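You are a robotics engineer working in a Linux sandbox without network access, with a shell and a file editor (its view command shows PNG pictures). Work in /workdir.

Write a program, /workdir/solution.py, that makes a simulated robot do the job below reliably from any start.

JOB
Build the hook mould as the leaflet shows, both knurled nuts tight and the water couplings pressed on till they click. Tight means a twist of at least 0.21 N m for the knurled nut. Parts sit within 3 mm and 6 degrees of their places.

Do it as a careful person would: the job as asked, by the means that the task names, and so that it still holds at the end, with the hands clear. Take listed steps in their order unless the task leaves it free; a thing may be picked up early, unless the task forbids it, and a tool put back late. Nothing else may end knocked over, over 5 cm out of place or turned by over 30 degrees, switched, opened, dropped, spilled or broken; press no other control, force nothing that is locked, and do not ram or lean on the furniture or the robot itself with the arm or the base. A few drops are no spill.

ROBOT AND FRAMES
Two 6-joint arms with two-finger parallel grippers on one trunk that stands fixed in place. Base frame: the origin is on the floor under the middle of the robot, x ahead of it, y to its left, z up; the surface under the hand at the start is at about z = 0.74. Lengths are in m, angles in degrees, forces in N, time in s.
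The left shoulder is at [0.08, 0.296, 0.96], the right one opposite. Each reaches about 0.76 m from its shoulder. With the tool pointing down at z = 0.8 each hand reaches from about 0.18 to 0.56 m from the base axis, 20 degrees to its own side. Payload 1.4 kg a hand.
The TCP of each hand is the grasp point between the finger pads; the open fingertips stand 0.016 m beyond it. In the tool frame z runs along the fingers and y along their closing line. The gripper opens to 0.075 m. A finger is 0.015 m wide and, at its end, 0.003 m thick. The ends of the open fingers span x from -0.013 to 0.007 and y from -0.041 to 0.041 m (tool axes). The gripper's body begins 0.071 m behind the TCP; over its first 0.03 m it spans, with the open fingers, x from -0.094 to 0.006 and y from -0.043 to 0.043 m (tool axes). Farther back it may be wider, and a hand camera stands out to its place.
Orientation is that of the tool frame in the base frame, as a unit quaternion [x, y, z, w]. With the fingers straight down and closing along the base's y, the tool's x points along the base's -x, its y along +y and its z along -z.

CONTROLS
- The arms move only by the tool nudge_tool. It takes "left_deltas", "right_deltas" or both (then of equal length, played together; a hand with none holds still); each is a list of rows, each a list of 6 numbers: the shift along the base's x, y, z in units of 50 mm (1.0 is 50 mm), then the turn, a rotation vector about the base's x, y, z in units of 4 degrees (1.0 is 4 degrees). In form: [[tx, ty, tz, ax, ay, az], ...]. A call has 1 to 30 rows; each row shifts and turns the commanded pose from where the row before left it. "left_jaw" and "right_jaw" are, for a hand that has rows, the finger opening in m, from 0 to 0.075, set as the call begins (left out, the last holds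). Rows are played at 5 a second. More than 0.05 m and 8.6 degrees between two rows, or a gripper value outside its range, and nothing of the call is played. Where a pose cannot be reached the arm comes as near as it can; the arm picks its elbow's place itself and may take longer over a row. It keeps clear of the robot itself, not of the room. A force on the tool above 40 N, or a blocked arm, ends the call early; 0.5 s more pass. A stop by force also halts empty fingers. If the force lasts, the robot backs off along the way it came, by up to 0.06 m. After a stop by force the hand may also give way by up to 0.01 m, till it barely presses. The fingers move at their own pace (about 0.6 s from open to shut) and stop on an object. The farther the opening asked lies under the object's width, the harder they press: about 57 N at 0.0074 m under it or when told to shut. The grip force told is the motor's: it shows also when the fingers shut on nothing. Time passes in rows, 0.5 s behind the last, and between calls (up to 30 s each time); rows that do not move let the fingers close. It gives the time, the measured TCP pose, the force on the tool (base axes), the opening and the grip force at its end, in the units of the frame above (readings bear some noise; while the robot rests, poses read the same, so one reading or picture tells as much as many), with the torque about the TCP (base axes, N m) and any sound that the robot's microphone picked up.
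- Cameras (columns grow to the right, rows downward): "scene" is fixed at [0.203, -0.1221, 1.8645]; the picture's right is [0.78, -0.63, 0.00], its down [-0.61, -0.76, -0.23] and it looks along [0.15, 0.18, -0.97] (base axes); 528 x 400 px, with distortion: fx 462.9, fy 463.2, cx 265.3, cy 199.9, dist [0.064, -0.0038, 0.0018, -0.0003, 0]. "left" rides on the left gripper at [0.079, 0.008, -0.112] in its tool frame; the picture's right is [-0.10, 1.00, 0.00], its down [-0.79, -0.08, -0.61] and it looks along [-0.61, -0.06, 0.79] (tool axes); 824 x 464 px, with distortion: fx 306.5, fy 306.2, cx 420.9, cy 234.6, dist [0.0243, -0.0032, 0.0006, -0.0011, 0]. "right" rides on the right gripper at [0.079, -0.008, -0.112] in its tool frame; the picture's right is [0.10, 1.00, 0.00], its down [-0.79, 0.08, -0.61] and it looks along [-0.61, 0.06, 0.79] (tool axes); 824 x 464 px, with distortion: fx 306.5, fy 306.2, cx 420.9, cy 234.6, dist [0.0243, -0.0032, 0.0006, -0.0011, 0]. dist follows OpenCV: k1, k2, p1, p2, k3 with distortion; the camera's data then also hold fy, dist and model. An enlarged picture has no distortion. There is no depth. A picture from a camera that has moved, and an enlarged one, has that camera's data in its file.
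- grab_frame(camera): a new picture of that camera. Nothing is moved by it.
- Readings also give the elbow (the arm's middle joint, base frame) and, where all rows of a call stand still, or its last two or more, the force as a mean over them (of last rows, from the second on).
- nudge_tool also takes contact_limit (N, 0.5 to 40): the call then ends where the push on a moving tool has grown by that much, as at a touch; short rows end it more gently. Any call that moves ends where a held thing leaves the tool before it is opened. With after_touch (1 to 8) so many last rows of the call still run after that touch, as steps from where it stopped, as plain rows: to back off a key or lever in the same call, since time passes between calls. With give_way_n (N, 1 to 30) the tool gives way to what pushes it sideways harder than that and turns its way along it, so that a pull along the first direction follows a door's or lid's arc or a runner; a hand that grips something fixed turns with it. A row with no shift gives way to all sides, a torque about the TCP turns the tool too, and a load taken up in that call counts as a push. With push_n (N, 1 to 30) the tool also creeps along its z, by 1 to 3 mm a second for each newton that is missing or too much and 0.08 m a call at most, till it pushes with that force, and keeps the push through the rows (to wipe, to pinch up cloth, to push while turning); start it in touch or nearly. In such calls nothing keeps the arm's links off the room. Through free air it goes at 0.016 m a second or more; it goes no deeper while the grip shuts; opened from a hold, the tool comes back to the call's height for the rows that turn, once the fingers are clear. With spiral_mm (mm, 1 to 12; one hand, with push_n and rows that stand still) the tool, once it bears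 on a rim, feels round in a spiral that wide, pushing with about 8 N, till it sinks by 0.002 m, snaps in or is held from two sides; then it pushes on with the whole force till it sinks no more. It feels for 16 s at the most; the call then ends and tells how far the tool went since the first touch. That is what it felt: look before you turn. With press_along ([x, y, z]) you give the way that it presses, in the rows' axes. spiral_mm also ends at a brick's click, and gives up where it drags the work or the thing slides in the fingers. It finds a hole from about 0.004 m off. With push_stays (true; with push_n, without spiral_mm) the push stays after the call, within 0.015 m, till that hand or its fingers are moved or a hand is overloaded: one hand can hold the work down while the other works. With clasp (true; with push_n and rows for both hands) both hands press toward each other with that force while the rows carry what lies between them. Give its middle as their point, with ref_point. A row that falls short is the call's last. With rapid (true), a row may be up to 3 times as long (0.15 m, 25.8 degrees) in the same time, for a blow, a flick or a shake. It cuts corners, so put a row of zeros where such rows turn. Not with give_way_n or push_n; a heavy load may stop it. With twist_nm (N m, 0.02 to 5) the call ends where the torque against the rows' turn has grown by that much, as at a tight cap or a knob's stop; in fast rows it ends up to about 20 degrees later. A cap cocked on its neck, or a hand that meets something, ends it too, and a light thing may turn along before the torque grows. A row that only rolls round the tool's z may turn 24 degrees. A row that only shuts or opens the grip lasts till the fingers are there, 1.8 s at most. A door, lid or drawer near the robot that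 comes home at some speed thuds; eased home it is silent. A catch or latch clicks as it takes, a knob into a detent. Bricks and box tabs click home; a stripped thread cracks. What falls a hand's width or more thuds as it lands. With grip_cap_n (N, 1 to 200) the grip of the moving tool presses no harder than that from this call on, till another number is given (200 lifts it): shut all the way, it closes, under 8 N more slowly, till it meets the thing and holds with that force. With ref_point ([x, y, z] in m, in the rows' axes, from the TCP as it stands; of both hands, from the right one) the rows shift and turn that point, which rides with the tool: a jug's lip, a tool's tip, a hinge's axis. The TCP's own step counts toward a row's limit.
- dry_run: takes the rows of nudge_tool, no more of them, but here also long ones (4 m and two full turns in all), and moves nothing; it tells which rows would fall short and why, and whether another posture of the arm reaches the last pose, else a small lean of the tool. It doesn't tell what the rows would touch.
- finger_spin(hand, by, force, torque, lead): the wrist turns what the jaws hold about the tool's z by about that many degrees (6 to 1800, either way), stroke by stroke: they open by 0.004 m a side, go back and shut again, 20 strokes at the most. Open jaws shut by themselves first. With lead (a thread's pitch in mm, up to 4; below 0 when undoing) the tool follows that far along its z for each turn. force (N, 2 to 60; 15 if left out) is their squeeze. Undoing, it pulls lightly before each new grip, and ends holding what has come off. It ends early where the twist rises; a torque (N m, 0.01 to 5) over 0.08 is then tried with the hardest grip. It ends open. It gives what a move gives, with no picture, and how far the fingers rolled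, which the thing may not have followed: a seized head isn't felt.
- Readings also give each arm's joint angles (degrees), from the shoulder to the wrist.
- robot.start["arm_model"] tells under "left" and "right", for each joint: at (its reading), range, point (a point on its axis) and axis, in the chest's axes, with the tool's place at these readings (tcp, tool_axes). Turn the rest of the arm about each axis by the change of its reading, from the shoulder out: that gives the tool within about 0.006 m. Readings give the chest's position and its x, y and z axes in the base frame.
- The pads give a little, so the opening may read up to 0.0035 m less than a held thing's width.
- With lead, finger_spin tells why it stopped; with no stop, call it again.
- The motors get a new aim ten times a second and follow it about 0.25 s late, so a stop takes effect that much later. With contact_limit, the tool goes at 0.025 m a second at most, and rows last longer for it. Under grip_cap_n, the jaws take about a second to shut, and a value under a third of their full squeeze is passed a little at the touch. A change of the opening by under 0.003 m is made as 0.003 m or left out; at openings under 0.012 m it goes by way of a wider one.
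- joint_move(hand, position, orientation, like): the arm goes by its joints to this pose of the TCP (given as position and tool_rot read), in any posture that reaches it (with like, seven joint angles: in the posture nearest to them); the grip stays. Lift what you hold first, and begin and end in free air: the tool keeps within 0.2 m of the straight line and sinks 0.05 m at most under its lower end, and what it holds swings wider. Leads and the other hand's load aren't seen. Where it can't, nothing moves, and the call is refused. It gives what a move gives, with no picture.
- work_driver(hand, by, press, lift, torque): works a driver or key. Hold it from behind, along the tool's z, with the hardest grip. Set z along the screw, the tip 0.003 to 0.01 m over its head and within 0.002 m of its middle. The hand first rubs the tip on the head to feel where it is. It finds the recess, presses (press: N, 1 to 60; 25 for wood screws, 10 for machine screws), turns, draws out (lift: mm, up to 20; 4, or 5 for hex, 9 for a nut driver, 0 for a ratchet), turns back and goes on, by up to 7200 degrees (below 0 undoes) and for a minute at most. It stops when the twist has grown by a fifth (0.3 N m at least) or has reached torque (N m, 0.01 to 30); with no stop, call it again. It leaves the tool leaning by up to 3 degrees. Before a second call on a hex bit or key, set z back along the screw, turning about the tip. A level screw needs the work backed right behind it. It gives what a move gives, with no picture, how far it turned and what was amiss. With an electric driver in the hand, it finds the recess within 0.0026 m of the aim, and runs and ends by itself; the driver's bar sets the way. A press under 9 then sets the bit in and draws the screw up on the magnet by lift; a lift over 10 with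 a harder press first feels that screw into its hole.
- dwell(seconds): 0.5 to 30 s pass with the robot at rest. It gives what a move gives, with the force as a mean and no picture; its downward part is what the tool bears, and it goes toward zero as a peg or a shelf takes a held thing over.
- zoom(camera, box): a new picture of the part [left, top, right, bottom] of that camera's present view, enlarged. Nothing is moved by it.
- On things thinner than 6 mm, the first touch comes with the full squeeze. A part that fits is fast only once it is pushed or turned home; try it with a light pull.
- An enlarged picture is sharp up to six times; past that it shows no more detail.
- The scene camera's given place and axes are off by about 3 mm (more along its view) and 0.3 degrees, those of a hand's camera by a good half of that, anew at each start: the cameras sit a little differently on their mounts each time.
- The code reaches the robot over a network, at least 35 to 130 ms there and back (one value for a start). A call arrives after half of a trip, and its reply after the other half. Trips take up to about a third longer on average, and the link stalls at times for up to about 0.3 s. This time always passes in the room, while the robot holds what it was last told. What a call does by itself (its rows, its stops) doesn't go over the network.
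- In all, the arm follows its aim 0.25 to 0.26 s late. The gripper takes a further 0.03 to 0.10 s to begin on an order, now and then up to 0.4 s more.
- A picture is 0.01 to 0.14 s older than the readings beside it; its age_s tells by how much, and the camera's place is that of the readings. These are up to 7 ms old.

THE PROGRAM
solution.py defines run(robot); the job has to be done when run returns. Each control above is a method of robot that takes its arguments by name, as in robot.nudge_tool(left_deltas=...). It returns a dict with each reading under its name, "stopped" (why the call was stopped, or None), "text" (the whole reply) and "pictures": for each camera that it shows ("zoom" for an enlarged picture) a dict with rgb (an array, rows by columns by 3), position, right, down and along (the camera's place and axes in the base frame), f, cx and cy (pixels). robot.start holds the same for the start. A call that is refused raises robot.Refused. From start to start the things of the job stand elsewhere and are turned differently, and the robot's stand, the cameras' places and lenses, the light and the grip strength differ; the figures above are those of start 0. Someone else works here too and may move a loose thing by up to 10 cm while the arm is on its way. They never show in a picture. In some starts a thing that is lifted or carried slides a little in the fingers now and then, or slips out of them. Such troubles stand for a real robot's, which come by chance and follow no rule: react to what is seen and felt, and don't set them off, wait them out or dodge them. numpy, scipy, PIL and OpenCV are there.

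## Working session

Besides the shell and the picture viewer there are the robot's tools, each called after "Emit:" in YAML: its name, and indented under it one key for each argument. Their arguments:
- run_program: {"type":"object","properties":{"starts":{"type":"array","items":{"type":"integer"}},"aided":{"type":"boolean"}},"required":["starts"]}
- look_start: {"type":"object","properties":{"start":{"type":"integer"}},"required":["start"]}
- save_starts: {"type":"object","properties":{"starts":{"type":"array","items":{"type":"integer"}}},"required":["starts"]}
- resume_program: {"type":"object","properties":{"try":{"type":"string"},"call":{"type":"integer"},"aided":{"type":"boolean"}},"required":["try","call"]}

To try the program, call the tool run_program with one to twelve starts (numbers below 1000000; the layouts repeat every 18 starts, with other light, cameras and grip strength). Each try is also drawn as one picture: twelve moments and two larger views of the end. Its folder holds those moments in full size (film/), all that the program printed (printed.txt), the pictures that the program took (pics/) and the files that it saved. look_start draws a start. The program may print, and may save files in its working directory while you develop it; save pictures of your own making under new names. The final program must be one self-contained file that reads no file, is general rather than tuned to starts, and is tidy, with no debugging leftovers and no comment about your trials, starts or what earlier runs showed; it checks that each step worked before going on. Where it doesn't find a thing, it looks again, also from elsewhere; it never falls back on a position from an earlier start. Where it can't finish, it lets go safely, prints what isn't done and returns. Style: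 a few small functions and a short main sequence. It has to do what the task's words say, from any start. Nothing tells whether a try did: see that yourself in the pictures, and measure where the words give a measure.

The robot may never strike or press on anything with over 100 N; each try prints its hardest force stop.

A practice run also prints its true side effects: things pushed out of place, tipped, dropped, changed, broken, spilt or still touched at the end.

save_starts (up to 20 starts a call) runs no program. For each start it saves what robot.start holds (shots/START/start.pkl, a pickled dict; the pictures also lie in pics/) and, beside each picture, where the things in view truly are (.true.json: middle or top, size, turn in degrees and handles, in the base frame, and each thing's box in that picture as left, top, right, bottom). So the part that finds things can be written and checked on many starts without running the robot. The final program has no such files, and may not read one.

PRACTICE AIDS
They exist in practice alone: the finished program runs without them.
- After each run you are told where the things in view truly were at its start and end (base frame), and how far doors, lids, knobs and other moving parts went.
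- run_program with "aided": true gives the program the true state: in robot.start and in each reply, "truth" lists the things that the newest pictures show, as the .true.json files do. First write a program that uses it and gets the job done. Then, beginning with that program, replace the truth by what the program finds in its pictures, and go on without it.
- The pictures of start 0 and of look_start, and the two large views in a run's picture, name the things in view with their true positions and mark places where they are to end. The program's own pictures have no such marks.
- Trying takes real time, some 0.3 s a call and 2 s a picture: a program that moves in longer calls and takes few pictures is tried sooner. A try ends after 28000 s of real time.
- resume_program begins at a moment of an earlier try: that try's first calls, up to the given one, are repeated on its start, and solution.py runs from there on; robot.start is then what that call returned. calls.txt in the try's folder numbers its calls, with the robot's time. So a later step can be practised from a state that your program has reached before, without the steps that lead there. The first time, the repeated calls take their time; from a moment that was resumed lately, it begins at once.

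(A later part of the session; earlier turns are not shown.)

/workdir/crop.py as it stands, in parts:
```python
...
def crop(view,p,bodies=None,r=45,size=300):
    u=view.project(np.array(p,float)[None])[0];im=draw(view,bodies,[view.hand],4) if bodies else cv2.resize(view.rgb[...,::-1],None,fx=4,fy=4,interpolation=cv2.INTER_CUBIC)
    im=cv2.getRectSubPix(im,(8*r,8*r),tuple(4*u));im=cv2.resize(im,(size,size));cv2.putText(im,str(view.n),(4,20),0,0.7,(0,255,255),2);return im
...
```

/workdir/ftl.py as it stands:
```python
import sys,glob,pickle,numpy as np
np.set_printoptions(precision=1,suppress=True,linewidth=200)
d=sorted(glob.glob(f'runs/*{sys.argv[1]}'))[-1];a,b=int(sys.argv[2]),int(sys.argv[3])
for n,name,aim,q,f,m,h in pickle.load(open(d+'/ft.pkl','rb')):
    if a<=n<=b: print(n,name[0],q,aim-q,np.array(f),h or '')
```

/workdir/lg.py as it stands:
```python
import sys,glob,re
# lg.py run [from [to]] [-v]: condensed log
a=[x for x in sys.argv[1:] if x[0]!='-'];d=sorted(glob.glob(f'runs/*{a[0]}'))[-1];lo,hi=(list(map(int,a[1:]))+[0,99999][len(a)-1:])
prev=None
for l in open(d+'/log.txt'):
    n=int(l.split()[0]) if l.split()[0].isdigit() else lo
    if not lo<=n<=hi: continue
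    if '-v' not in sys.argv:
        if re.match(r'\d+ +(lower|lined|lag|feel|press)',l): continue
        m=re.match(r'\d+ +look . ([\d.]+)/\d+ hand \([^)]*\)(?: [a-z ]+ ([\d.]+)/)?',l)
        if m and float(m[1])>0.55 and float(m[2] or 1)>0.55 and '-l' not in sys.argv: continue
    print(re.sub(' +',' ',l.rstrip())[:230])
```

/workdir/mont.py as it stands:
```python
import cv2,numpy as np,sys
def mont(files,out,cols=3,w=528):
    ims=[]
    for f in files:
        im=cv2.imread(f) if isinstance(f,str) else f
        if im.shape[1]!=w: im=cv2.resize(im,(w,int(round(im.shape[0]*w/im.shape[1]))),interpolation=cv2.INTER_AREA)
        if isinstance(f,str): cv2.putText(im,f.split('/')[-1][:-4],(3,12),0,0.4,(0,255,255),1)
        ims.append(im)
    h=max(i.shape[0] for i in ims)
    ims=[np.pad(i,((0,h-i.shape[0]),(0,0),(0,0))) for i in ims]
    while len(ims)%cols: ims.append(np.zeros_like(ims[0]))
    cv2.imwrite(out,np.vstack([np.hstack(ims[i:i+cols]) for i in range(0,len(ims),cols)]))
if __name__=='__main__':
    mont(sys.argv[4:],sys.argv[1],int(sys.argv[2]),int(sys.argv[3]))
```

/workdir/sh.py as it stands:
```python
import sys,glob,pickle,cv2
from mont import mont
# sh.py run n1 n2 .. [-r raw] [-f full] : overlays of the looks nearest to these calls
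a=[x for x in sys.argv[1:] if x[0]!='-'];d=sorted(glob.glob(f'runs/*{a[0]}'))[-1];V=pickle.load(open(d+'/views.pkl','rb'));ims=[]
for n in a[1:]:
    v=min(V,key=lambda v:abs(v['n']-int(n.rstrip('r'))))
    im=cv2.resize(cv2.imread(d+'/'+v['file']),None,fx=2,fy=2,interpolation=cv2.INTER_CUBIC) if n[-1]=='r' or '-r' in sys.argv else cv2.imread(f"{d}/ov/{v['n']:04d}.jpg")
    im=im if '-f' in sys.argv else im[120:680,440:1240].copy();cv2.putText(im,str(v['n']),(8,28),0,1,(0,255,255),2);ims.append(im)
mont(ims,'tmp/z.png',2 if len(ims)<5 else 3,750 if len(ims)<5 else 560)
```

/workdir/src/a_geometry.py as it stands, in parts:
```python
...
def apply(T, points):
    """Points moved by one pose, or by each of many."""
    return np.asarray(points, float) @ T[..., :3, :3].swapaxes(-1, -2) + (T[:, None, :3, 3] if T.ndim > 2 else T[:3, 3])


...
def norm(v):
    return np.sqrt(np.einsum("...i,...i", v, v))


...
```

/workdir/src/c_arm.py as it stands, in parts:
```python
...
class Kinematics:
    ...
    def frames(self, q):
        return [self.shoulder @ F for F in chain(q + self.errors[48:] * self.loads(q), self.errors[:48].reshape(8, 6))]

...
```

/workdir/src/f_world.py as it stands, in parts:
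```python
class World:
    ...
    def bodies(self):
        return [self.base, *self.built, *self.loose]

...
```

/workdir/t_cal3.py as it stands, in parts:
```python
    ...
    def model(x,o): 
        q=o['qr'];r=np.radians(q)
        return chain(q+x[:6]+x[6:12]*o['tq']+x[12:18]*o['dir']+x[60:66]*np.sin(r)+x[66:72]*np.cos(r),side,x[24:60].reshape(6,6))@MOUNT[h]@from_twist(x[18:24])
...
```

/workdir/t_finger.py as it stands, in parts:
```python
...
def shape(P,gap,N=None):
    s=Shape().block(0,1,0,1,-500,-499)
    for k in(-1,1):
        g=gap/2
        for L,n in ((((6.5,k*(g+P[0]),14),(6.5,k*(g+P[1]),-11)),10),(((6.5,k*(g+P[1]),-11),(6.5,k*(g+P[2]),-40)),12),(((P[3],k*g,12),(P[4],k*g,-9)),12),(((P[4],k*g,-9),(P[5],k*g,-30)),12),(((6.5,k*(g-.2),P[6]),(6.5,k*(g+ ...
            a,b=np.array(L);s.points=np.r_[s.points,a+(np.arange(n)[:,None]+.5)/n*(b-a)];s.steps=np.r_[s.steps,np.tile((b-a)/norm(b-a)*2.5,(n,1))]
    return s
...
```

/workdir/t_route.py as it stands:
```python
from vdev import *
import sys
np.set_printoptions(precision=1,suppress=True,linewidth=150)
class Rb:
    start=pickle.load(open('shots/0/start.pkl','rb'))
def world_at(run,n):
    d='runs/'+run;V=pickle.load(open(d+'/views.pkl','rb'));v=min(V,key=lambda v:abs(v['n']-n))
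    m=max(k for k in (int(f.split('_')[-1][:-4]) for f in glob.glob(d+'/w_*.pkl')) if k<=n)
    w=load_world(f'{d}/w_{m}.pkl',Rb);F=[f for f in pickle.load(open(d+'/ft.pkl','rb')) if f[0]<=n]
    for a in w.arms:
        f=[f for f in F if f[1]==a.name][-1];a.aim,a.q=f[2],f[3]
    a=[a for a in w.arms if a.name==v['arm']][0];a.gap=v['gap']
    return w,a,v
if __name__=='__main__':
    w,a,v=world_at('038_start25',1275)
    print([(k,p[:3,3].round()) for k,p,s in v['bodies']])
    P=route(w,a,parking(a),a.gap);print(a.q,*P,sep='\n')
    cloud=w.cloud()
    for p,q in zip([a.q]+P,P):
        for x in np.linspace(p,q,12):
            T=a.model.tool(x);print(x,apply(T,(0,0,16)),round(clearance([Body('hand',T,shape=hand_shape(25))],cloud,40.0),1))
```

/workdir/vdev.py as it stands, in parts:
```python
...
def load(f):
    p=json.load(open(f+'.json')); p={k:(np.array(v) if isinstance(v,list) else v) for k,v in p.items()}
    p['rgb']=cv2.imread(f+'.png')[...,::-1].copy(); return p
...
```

```bash
cd /workdir && grep -H "leant\|stopped" runs/04[14]_*/log.txt | grep -v PRINT | cut -c1-260; python ftl.py 044_start237 1154 1162; python sh.py 044_start237 1156 1158 -f; cat t_near.py
```

```text
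runs/041_start202/log.txt:212   ! nudge_tool stopped in row 5 (left hand): the held thing left the tool; the commanded pose is now the measured one 
runs/041_start202/log.txt:689   ! nudge_tool stopped in row 1 (left hand): the held thing left the tool; the commanded pose is now the measured one 
runs/041_start202/log.txt:762   ! nudge_tool stopped in row 1 (left hand): the held thing left the tool; the commanded pose is now the measured one 
runs/041_start204/log.txt:126   ! nudge_tool stopped in row 5 (left hand): the held thing left the tool; the commanded pose is now the measured one 
runs/041_start206/log.txt:418   ! nudge_tool stopped in row 1 (left hand): the held thing left the tool; the commanded pose is now the measured one 
runs/041_start206/log.txt:940 keys ['stopped', 'text', 'time_s', 'chest position', 'chest axes', 'heard', 'truth', 'pictures'] snap
runs/041_start206/log.txt:948   ! nudge_tool stopped in row 3 (left hand): the arm was blocked; the commanded pose is now the measured one the left forearm leant on something, up to 17 N
runs/041_start206/log.txt:1092 keys ['stopped', 'text', 'time_s', 'chest position', 'chest axes', 'heard', 'hardest press of base, trunk or arm so far', 'stops so far', 'truth', 'pictures'] snap
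runs/041_start207/log.txt:82   ! nudge_tool stopped in row 7 (right hand): the held thing left the tool; the commanded pose is now the measured one 
runs/041_start207/log.txt:197   ! nudge_tool stopped in row 5 (left hand): the held thing left the tool; the commanded pose is now the measured one 
runs/041_start209/log.txt:1088 keys ['stopped', 'text', 'time_s', 'chest position', 'chest axes', 'heard', 'truth', 'pictures'] snap
runs/041_start209/log.txt:1226 keys ['stopped', 'text', 'time_s', 'chest position', 'chest axes', 'heard', 'truth', 'pictures'] snap
runs/041_start210/log.txt:92   ! nudge_tool stopped in row 4 (right hand): the held thing left the tool; the commanded pose is now the measured one 
runs/041_start210/log.txt:597   ! nudge_tool stopped in row 6 (left hand): the held thing left the tool; the commanded pose is now the measured one 
runs/041_start210/log.txt:1102 keys ['stopped', 'text', 'time_s', 'chest position', 'chest axes', 'heard', 'truth', 'pictures'] snap
runs/041_start210/log.txt:1186 keys ['stopped', 'text', 'time_s', 'chest position', 'chest axes', 'heard', 'truth', 'pictures'] snap
runs/041_start211/log.txt:546 keys ['stopped', 'text', 'time_s', 'chest position', 'chest axes', 'heard', 'stopped in row 6 (left hand)', 'truth', 'pictures'] thud
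runs/041_start211/log.txt:546   ! nudge_tool stopped in row 6 (left hand): the held thing left the tool; the commanded pose is now the measured one heard: thud
runs/041_start211/log.txt:565   ! nudge_tool stopped in row 11 (left hand): the held thing left the tool; the commanded pose is now the measured one 
runs/041_start211/log.txt:1334 keys ['stopped', 'text', 'time_s', 'chest position', 'chest axes', 'heard', 'truth', 'pictures'] thud
runs/041_start211/log.txt:1401   ! nudge_tool stopped in row 1 (left hand): the force on the tool passed its limit at 42 N (the readings are from after the stop); the commanded pose is now the measured one 
runs/041_start212/log.txt:1027 keys ['stopped', 'text', 'time_s', 'chest position', 'chest axes', 'heard', 'truth', 'pictures'] snap
runs/041_start212/log.txt:1186 keys ['stopped', 'text', 'time_s', 'chest position', 'chest axes', 'heard', 'truth', 'pictures'] snap
runs/041_start213/log.txt:1545 keys ['stopped', 'text', 'time_s', 'chest position', 'chest axes', 'heard', 'truth', 'pictures'] snap
runs/041_start213/log.txt:1628 keys ['stopped', 'text', 'time_s', 'chest position', 'chest axes', 'heard', 'truth', 'pictures'] snap
runs/041_start214/log.txt:153   ! nudge_tool stopped in row 14 (left hand): the held thing left the tool; the commanded pose is now the measured one 
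runs/041_start216/log.txt:1074   ! nudge_tool stopped in row 2 (right hand): the held thing left the tool; the commanded pose is now the measured one 
runs/041_start216/log.txt:1087   ! nudge_tool stopped in row 2 (right hand): the held thing left the tool; the commanded pose is now the measured one 
runs/041_start216/log.txt:1100   ! nudge_tool stopped in row 2 (right hand): the held thing left the tool; the commanded pose is now the measured one 
runs/041_start216/log.txt:1110   ! nudge_tool stopped in row 2 (right hand): the held thing left the tool; the commanded pose is now the measured one 
runs/041_start216/log.txt:1121   ! nudge_tool stopped in row 2 (right hand): the held thing left the tool; the commanded pose is now the measured one 
runs/041_start216/log.txt:1134   ! nudge_tool stopped in row 2 (right hand): the held thing left the tool; the commanded pose is now the measured one 
runs/041_start216/log.txt:1144   ! nudge_tool stopped in row 2 (right hand): the held thing left the tool; the commanded pose is now the measured one 
runs/041_start216/log.txt:1154   ! nudge_tool stopped in row 2 (right hand): the held thing left the tool; the commanded pose is now the measured one 
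runs/041_start216/log.txt:1317 keys ['stopped', 'text', 'time_s', 'chest position', 'chest axes', 'heard', 'truth', 'pictures'] snap
runs/041_start216/log.txt:1450 keys ['stopped', 'text', 'time_s', 'chest position', 'chest axes', 'heard', 'truth', 'pictures'] snap
runs/044_start235/log.txt:136   ! nudge_tool stopped in row 5 (left hand): the held thing left the tool; the commanded pose is now the measured one 
runs/044_start235/log.txt:1207   ! nudge_tool stopped in row 1 (right hand): the held thing left the tool; the commanded pose is now the measured one 
runs/044_start235/log.txt:1265   ! nudge_tool stopped in row 1 (right hand): the held thing left the tool; the commanded pose is now the measured one 
runs/044_start235/log.txt:1626   ! nudge_tool stopped in row 1 (right hand): the held thing left the tool; the commanded pose is now the measured one 
runs/044_start236/log.txt:456   ! nudge_tool stopped in row 4 (left hand): the held thing left the tool; the commanded pose is now the measured one 
runs/044_start237/log.txt:1124 keys ['stopped', 'text', 'time_s', 'chest position', 'chest axes', 'heard', 'truth', 'pictures'] snap
runs/044_start237/log.txt:1159   ! nudge_tool stopped in row 2 (left hand): the arm was blocked; the commanded pose is now the measured one the left forearm leant on something, up to 10 N
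runs/044_start237/log.txt:1213 keys ['stopped', 'text', 'time_s', 'chest position', 'chest axes', 'heard', 'stops so far', 'truth', 'pictures'] snap
runs/044_start238/log.txt:1244 keys ['stopped', 'text', 'time_s', 'chest position', 'chest axes', 'heard', 'truth', 'pictures'] snap
runs/044_start238/log.txt:1333 keys ['stopped', 'text', 'time_s', 'chest position', 'chest axes', 'heard', 'truth', 'pictures'] snap
runs/044_start239/log.txt:418   ! nudge_tool stopped in row 3 (left hand): the held thing left the tool; the commanded pose is now the measured one 
runs/044_start239/log.txt:1129 keys ['stopped', 'text', 'time_s', 'chest position', 'chest axes', 'heard', 'truth', 'pictures'] snap
runs/044_start239/log.txt:1207 keys ['stopped', 'text', 'time_s', 'chest position', 'chest axes', 'heard', 'truth', 'pictures'] snap
runs/044_start240/log.txt:1111 keys ['stopped', 'text', 'time_s', 'chest position', 'chest axes', 'heard', 'truth', 'pictures'] snap
runs/044_start240/log.txt:1161 keys ['stopped', 'text', 'time_s', 'chest position', 'chest axes', 'heard', 'truth', 'pictures'] snap
runs/044_start244/log.txt:538   ! nudge_tool stopped in row 1 (left hand): the held thing left the tool; the commanded pose is now the measured one 
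runs/044_start244/log.txt:584   ! nudge_tool stopped in row 1 (left hand): the held thing left the tool; the commanded pose is now the measured one 
runs/044_start244/log.txt:826   ! nudge_tool stopped in row 5 (left hand): the held thing left the tool; the commanded pose is now the measured one 
runs/044_start244/log.txt:1269 keys ['stopped', 'text', 'time_s', 'chest position', 'chest axes', 'heard', 'truth', 'pictures'] snap
runs/044_start244/log.txt:1333 keys ['stopped', 'text', 'time_s', 'chest position', 'chest axes', 'heard', 'truth', 'pictures'] snap
runs/044_start247/log.txt:1114 keys ['stopped', 'text', 'time_s', 'chest position', 'chest axes', 'heard', 'truth', 'pictures'] snap
runs/044_start247/log.txt:1164 keys ['stopped', 'text', 'time_s', 'chest position', 'chest axes', 'heard', 'truth', 'pictures'] snap
runs/044_start251/log.txt:1086 keys ['stopped', 'text', 'time_s', 'chest position', 'chest axes', 'heard', 'truth', 'pictures'] snap
runs/044_start251/log.txt:1144   ! nudge_tool stopped in row 29 (right hand): the force on the tool passed its limit at 60 N (the readings are from after the stop); the commanded pose is now the measured one 
runs/044_start251/log.txt:1223 keys ['stopped', 'text', 'time_s', 'chest position', 'chest axes', 'heard', 'stops so far', 'truth', 'pictures'] snap
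1155 l [-55.2  37.4 111.7  53.8 -28.4  42.7] [-0.  -0.2  0.8 -0.4 -0.5  0.2] [-0.2 -0.3 -0.3] 
1157 l [-55.1  42.8 113.7  46.2 -29.1  43.7] [-0.1  0.   0.4 -0.2 -0.4 -0.1] [-0.9 -0.5  0.9] 
1160 l [-55.2  44.7 113.7  44.7 -29.2  43.6] [ 0.1  0.1 -0.2  0.3  0.1 -0.1] [-0.2  0.3  0.2] 
1161 l [-55.2  44.7 113.6  44.8 -29.1  43.6] [ 0.1  0.1 -0.2  0.2  0.1 -0.1] [-0.8  0.3  0.5] 
1162 l [-55.1  40.3 113.5  49.6 -29.2  43.5] [-0.1 -0.8  0.3  0.2  0.   0. ] [0. 0. 0.] 
from t_route import *
def near(run,n,name,gap=30,drop=0):
    w,_,v=world_at(run,n);a=[a for a in w.arms if a.name[0]==name][0]
    T=raised(a.pose,-drop);H=Body('hand',T,shape=hand_shape(gap));print(run,n,a.q,'tcp',T[:3,3],'z',T[:3,2],'x',T[:3,0],'stand',a.model.room(a.q))
    for b in w.bodies():
        P=apply(b.pose,b.shape.skin);d=Solids([H]).distance(P,60.)
        if d.min()<30: print('   ',b.kind,round(d.min(),1),'at',P[d.argmin()],'tool',apply(inv(T),P[d.argmin()]))
    P=apply(T,HAND_POINTS);print('    lowest',HAND_POINTS[P[:,2].argmin()],P[P[:,2].argmin()],'nearest x',HAND_POINTS[P[:,0].argmin()],P[P[:,0].argmin()])
    print('    links',*[F[:3,3] for F in a.model.frames(a.q)[:7]]);print('    gauge',a.model.errors[:6])
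if __name__=='__main__':
    for s in sys.argv[1:]:
        r,n,name,*o=s.split(',');near(r,int(n),name,*map(int,o))
```

```bash
cd /workdir && python t_near.py 044_start237,1158,l,29,16 041_start206,947,l 2>&1 | cut -c1-300; python lg.py 041_start206 940 952 -v | cut -c1-250; cat t_route.py | head -30
```

```text
044_start237 1158 [-55.1  42.8 113.7  46.2 -29.1  43.7] tcp [299.8 165.5 761.3] z [ 0.1  0.6 -0.8] x [0.2 0.8 0.6] stand 24.077358396115386
    base 5.7 at [323.8  66.2 755.8] tool [-76.3  48.1 -48.3]
    spacer 14.6 at [335.4  55.4 774.6] tool [-71.4  62.  -68. ]
    ejector plate 22.1 at [338.   24.3 763.3] tool [-101.9   72.3  -76.1]
    pocket plate 16.7 at [335.6  57.3 786.1] tool [-63.1  61.7 -76.2]
    insert 28.5 at [338.6  22.2 796.6] tool [ -83.9   73.5 -104.2]
    cover plate 17.2 at [335.9  56.8 812.3] tool [-48.1  62.2 -97.7]
    coupling 5.3 at [294.7 182.8 749. ] tool [ 5.3 -9.2 19.1]
    lowest [ -5. -33.  16.] [269.2 178.9 745.4] nearest x [-94. -58. -75.] [213.6  63.7 767. ]
    links [ 72.2 293.2 960.5] [ 71.1 294.4 960.9] [ 83.7 277.3 962.4] [ 192.8  132.7 1154.4] [284.5  12.3 953.4] [266.1  36.5 885.9] [266.2  36.5 886.1]
    gauge [12.2 -6.8  0.5  0.1 -0.3  0. ]
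041_start206 947 [-16.8  45.7 101.6  67.8 -22.5  36.3] tcp [306.6 316.1 813. ] z [-0.3  0.6 -0.8] x [-0.4  0.7  0.6] stand 107.98261948739906
    cover plate 29.1 at [394.7 171.9 823.9] tool [-123.1    4.7 -116.2]
    lowest [-94.  58. -54.] [409.9 252.2 794.4] nearest x [  7. -33.  16.] [270.2 313.2 805.3]
    links [ 40.4 310.7 961. ] [ 41.4 310.5 961.9] [ 61.2 303.7 962.9] [ 239.8  240.8 1146.5] [412.3 181.8 973.9] [375.1 195.6 912.5] [375.6 195.2 912.9]
    gauge [-19.6  10.7   1.   -0.1  -0.4  -0. ]
940 keys ['stopped', 'text', 'time_s', 'chest position', 'chest axes', 'heard', 'truth', 'pictures'] snap
940 ! nudge_tool None heard: snap
940 press 20 (1.1 -2.4) snap
941 ended -0.67
945 look l 0.70/946 hand (-0.2 0.2 0.0 -0.2 -0.1 -0.1) coupling 0.70/62 ejector plate:0.42
945 seated 0.70 0.99 (0.2 0.1 0.6 1.5 -0.8 0.0)
945 MARK coupling t=1507 cpu=124
945 PLAN left coupling (297.8 334.4) cost 7.37 w 18.00 tilt 40 to (335.1 5.9) stage 90>0 tilt 50
947 look l 0.52/45 hand (0.0 -0.2 0.1 0.0 0.0 0.0) coupling 0.65/45
948 ! nudge_tool stopped in row 3 (left hand): the arm was blocked; the commanded pose is now the measured one the left forearm leant on something, up to 17 N
948 PRINT stopped in row 3 (left hand): the arm was blocked; the commanded pose is now the measured one
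951 MARK coupling t=1524 cpu=132
951 PLAN left coupling (299.9 335.6) cost 9.45 w 18.00 tilt 40 to (368.9 354.5) stage 90>0 tilt 50
from vdev import *
import sys
np.set_printoptions(precision=1,suppress=True,linewidth=150)
class Rb:
    start=pickle.load(open('shots/0/start.pkl','rb'))
def world_at(run,n):
    d='runs/'+run;V=pickle.load(open(d+'/views.pkl','rb'));v=min(V,key=lambda v:abs(v['n']-n))
    m=max(k for k in (int(f.split('_')[-1][:-4]) for f in glob.glob(d+'/w_*.pkl')) if k<=n)
    w=load_world(f'{d}/w_{m}.pkl',Rb);F=[f for f in pickle.load(open(d+'/ft.pkl','rb')) if f[0]<=n]
    for a in w.arms:
        f=[f for f in F if f[1]==a.name][-1];a.aim,a.q=f[2],f[3]
    a=[a for a in w.arms if a.name==v['arm']][0];a.gap=v['gap']
    return w,a,v
if __name__=='__main__':
    w,a,v=world_at('038_start25',1275)
    print([(k,p[:3,3].round()) for k,p,s in v['bodies']])
    P=route(w,a,parking(a),a.gap);print(a.q,*P,sep='\n')
    cloud=w.cloud()
    for p,q in zip([a.q]+P,P):
        for x in np.linspace(p,q,12):
            T=a.model.tool(x);print(x,apply(T,(0,0,16)),round(clearance([Body('hand',T,shape=hand_shape(25))],cloud,40.0),1))
```

View /workdir/tmp/z.png

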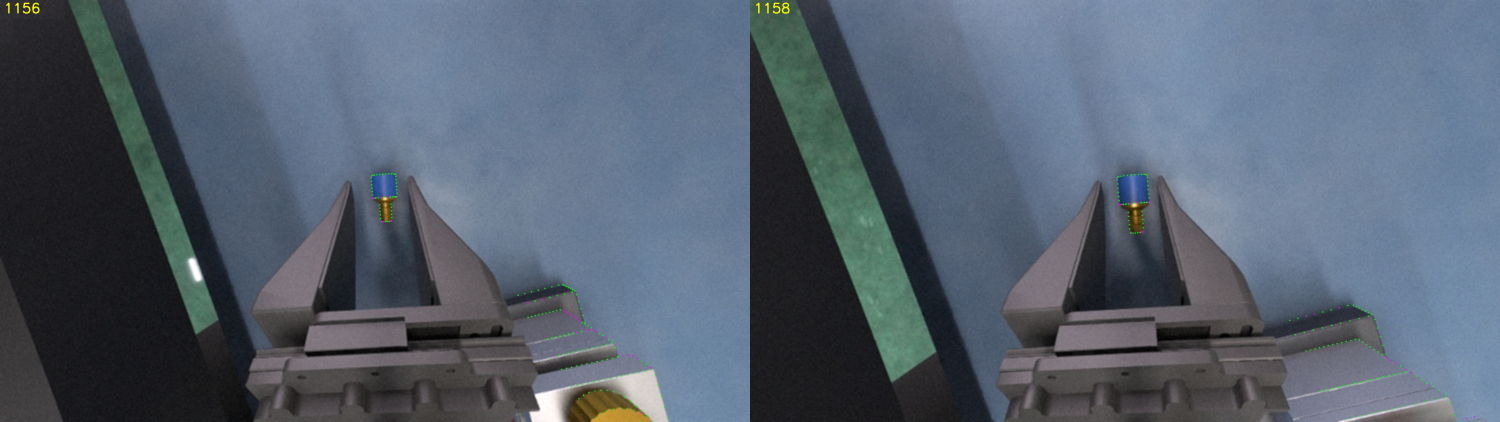

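```bash
cd /workdir && cat > t_wrist.py <<'E'
from t_route import *
for run,n,name,k in (('044_start237',1160,'l',0),('041_start206',949,'l',0)):
    w,_,v=world_at(run,n);a=[a for a in w.arms if a.name[0]==name][0]
    print(run,a.q,[f[3] for f in pickle.load(open('runs/'+run+'/ft.pkl','rb')) if n-3<=f[0]<=n+1])
    F=a.model.frames(a.q)
    print(' links',*[f[:3,3] for f in F[3:]])
    for b in w.bodies():
        P=apply(b.pose,b.shape.skin)
        for j in (4,5):
            d=norm(P-F[j][:3,3])
            if d.min()<90: print('   ',b.kind,'joint',j,round(d.min(),1),'link4',apply(inv(F[4]),P[d.argmin()]),'tool',apply(inv(F[-1]),P[d.argmin()]))
E
python t_wrist.py; ls runs/044_start237 | head -20; ls runs/044_start237/film
```

```text
044_start237 [-55.2  44.7 113.7  44.7 -29.2  43.6] [array([-55.1,  42.8, 113.7,  46.2, -29.1,  43.7]), array([-55.2,  44.7, 113.7,  44.7, -29.2,  43.6]), array([-55.2,  44.7, 113.6,  44.8, -29.1,  43.6])]
 links [ 196.3  127.4 1148.3] [283.8  12.2 942.5] [265.1  36.7 875.2] [265.2  36.8 875.4] [298.6 166.4 767.2]
    cover plate joint 5 87.8 link4 [-64.5  51.8 102.6] tool [ -66.    69.  -116.8]
041_start206 [-16.3  47.4 100.4  65.8 -22.8  36.3] [array([-16.8,  45.7, 101.6,  67.8, -22.5,  36.3]), array([-16.3,  47.4, 100.4,  65.8, -22.8,  36.3]), array([-16.2,  47.4, 100.4,  65.8, -22.8,  36.2])]
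 links [ 245.4  240.9 1140.9] [417.2 183.9 966.7] [381.3 196.9 904.4] [381.8 196.5 904.8] [314.6 316.6 802.7]
    base joint 5 86.4 link4 [-74.1 -24.3 107.4] tool [-126.3   10.8 -144.4]
    cover plate joint 5 85.3 link4 [-57.3 -19.2 131.8] tool [-115.7   -3.2 -120.1]
    nut joint 5 79.6 link4 [-65.8 -20.  110.8] tool [-118.1    8.3 -139.5]
calls.txt
film
film.png
ft.pkl
log.txt
ov
pics
printed.txt
solution.py
views.pkl
w_1006.pkl
w_1041.pkl
w_1062.pkl
w_1087.pkl
w_1129.pkl
w_1134.pkl
w_1154.pkl
w_116.pkl
w_1162.pkl
w_1186.pkl
00_0s.png
01_59s.png
02_112s.png
03_177s.png
04_287s.png
05_444s.png
06_609s.png
07_794s.png
08_990s.png
09_1225s.png
10_1510s.png
11_1855s.png
```

```bash
cd /workdir && python -c "
from PIL import Image
im=Image.open('runs/044_start237/film.png');print(im.size)
for f in ('10_1510s','06_609s'): print(Image.open('runs/044_start237/film/'+f+'.png').size)
"; python mont.py tmp/m.png 2 800 runs/044_start237/film/{04,06,08,10}*.png
```

```text
(1280, 1000)
(640, 400)
(640, 400)
```

View /workdir/tmp/m.png

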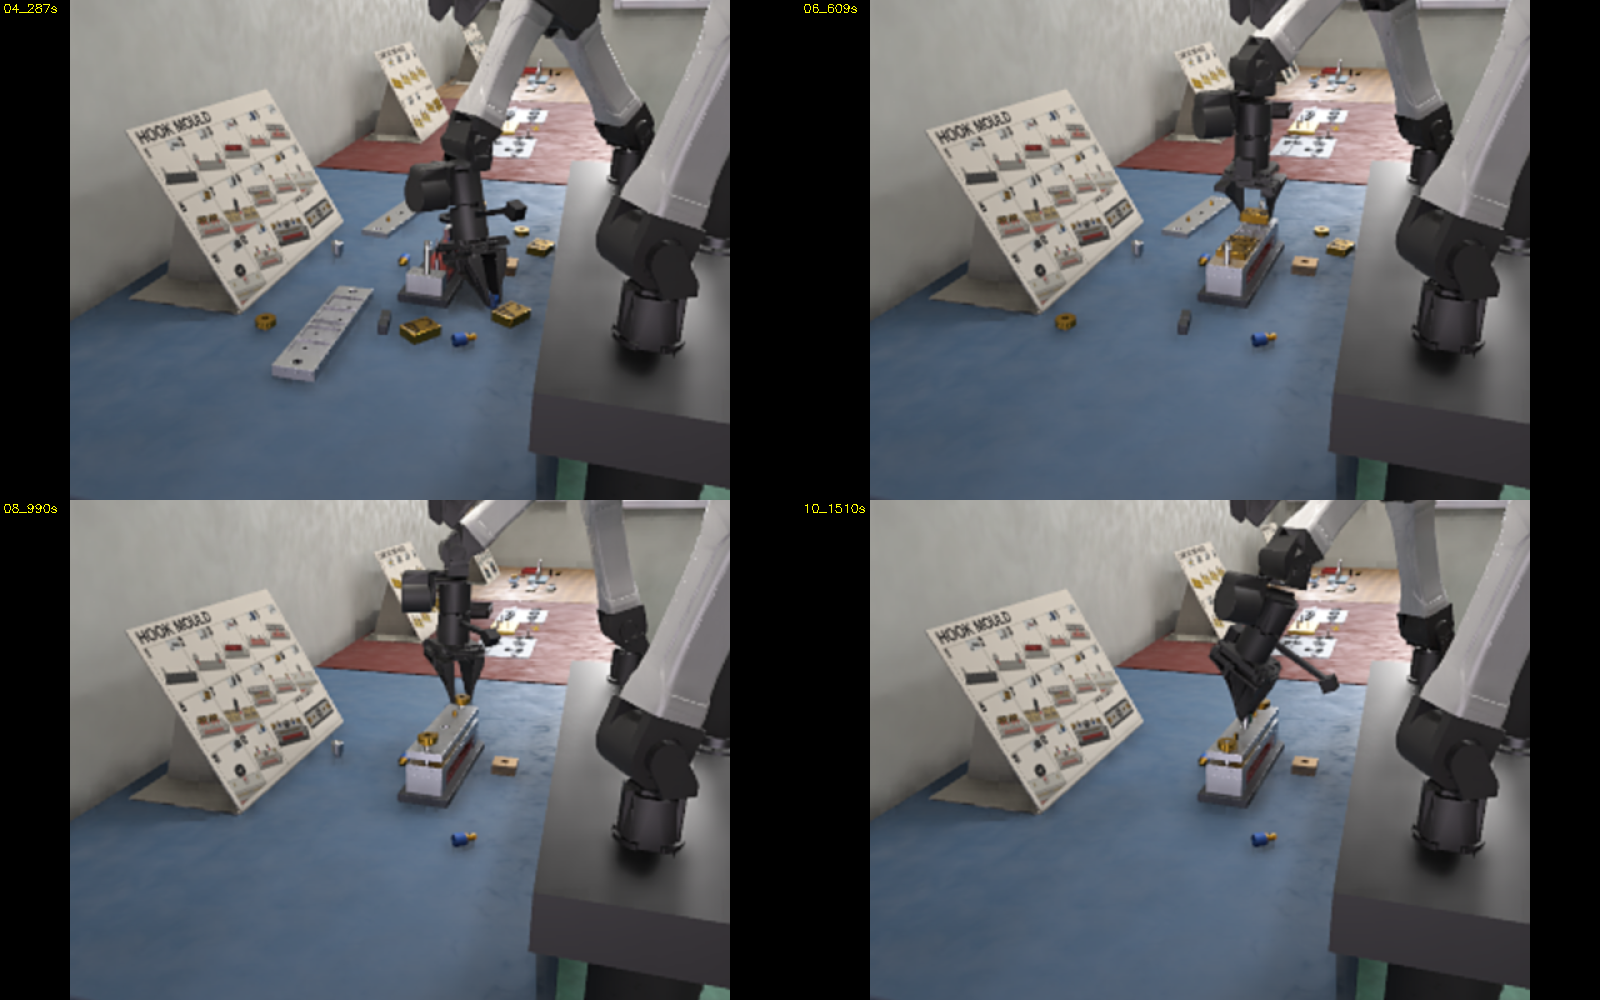

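```bash
cd /workdir && cat > t_wrist.py <<'E'
from t_route import *
for run,n,name,k in (('044_start237',1160,'l',0),('041_start206',949,'l',0)):
    w,_,v=world_at(run,n);a=[a for a in w.arms if a.name[0]==name][0]
    F=a.model.frames(a.q)
    for b in w.bodies():
        P=apply(inv(F[4]),apply(b.pose,b.shape.skin))-(0,0,74)
        for x0 in (-70,-80,-90,-100,-110):
            d=np.where(P[:,0]>x0,np.hypot(P[:,1],P[:,2]),1e3)
            if d.min()<62: print(run,b.kind,x0,round(d.min(),1),P[d.argmin()])
E
python t_wrist.py; python -c "
from PIL import Image
im=Image.open('runs/044_start237/film/06_609s.png').crop((260,10,420,200)).resize((800,950),Image.LANCZOS)
im2=Image.open('runs/044_start237/film/08_990s.png').crop((240,10,400,200)).resize((800,950),Image.LANCZOS)
o=Image.new('RGB',(1600,950));o.paste(im,(0,0));o.paste(im2,(800,0));o.save('tmp/m.png')"
```

```text
044_start237 pocket plate -90 57.0 [-89.2  40.9  39.7]
044_start237 pocket plate -100 44.1 [-99.8  27.1  34.8]
044_start237 pocket plate -110 38.2 [-109.6   22.9   30.6]
044_start237 insert -110 32.4 [-109.2   22.1   23.6]
044_start237 insert -80 60.4 [-77.1  49.6  34.4]
044_start237 insert -90 49.5 [-88.6  39.4  29.9]
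044_start237 insert -100 40.0 [-97.8  31.   25.3]
044_start237 insert -110 35.7 [-101.9   27.2   23.2]
044_start237 cover plate -70 55.7 [-68.2  48.6  27.3]
044_start237 cover plate -80 48.9 [-76.4  41.8  25.3]
044_start237 cover plate -90 37.7 [-84.4  33.3  17.7]
044_start237 cover plate -100 22.4 [-99.5  19.6  10.7]
044_start237 cover plate -110 14.4 [-107.3   12.6    7.1]
044_start237 coupling -90 52.1 [-90.   48.2 -19.7]
044_start237 coupling -100 42.4 [-98.6  41.8  -6.7]
044_start237 coupling -110 41.9 [-100.2   41.8   -2.9]
041_start206 base -80 37.7 [-78.6 -21.8  30.7]
041_start206 base -90 37.3 [-80.2 -22.5  29.7]
041_start206 base -100 37.3 [-80.2 -22.5  29.7]
041_start206 base -110 37.3 [-80.2 -22.5  29.7]
041_start206 pocket plate -100 61.2 [-97.1 -12.4  60. ]
041_start206 pocket plate -110 53.3 [-109.8   -9.2   52.5]
041_start206 insert -110 59.9 [-108.   -42.2   42.5]
041_start206 cover plate -70 57.8 [-64.3 -21.3  53.7]
041_start206 cover plate -80 52.4 [-72.8 -19.1  48.8]
041_start206 cover plate -90 46.1 [-84.4 -19.2  41.9]
041_start206 cover plate -100 37.8 [-98.   -7.9  37. ]
041_start206 cover plate -110 30.9 [-104.2   -5.7   30.3]
041_start206 nut -70 38.3 [-68.9 -15.4  35.1]
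041_start206 nut -80 32.0 [-78.3 -11.8  29.8]
041_start206 nut -90 29.8 [-87.2 -16.8  24.6]
041_start206 nut -100 29.8 [-87.2 -16.8  24.6]
041_start206 nut -110 29.8 [-87.2 -16.8  24.6]
```

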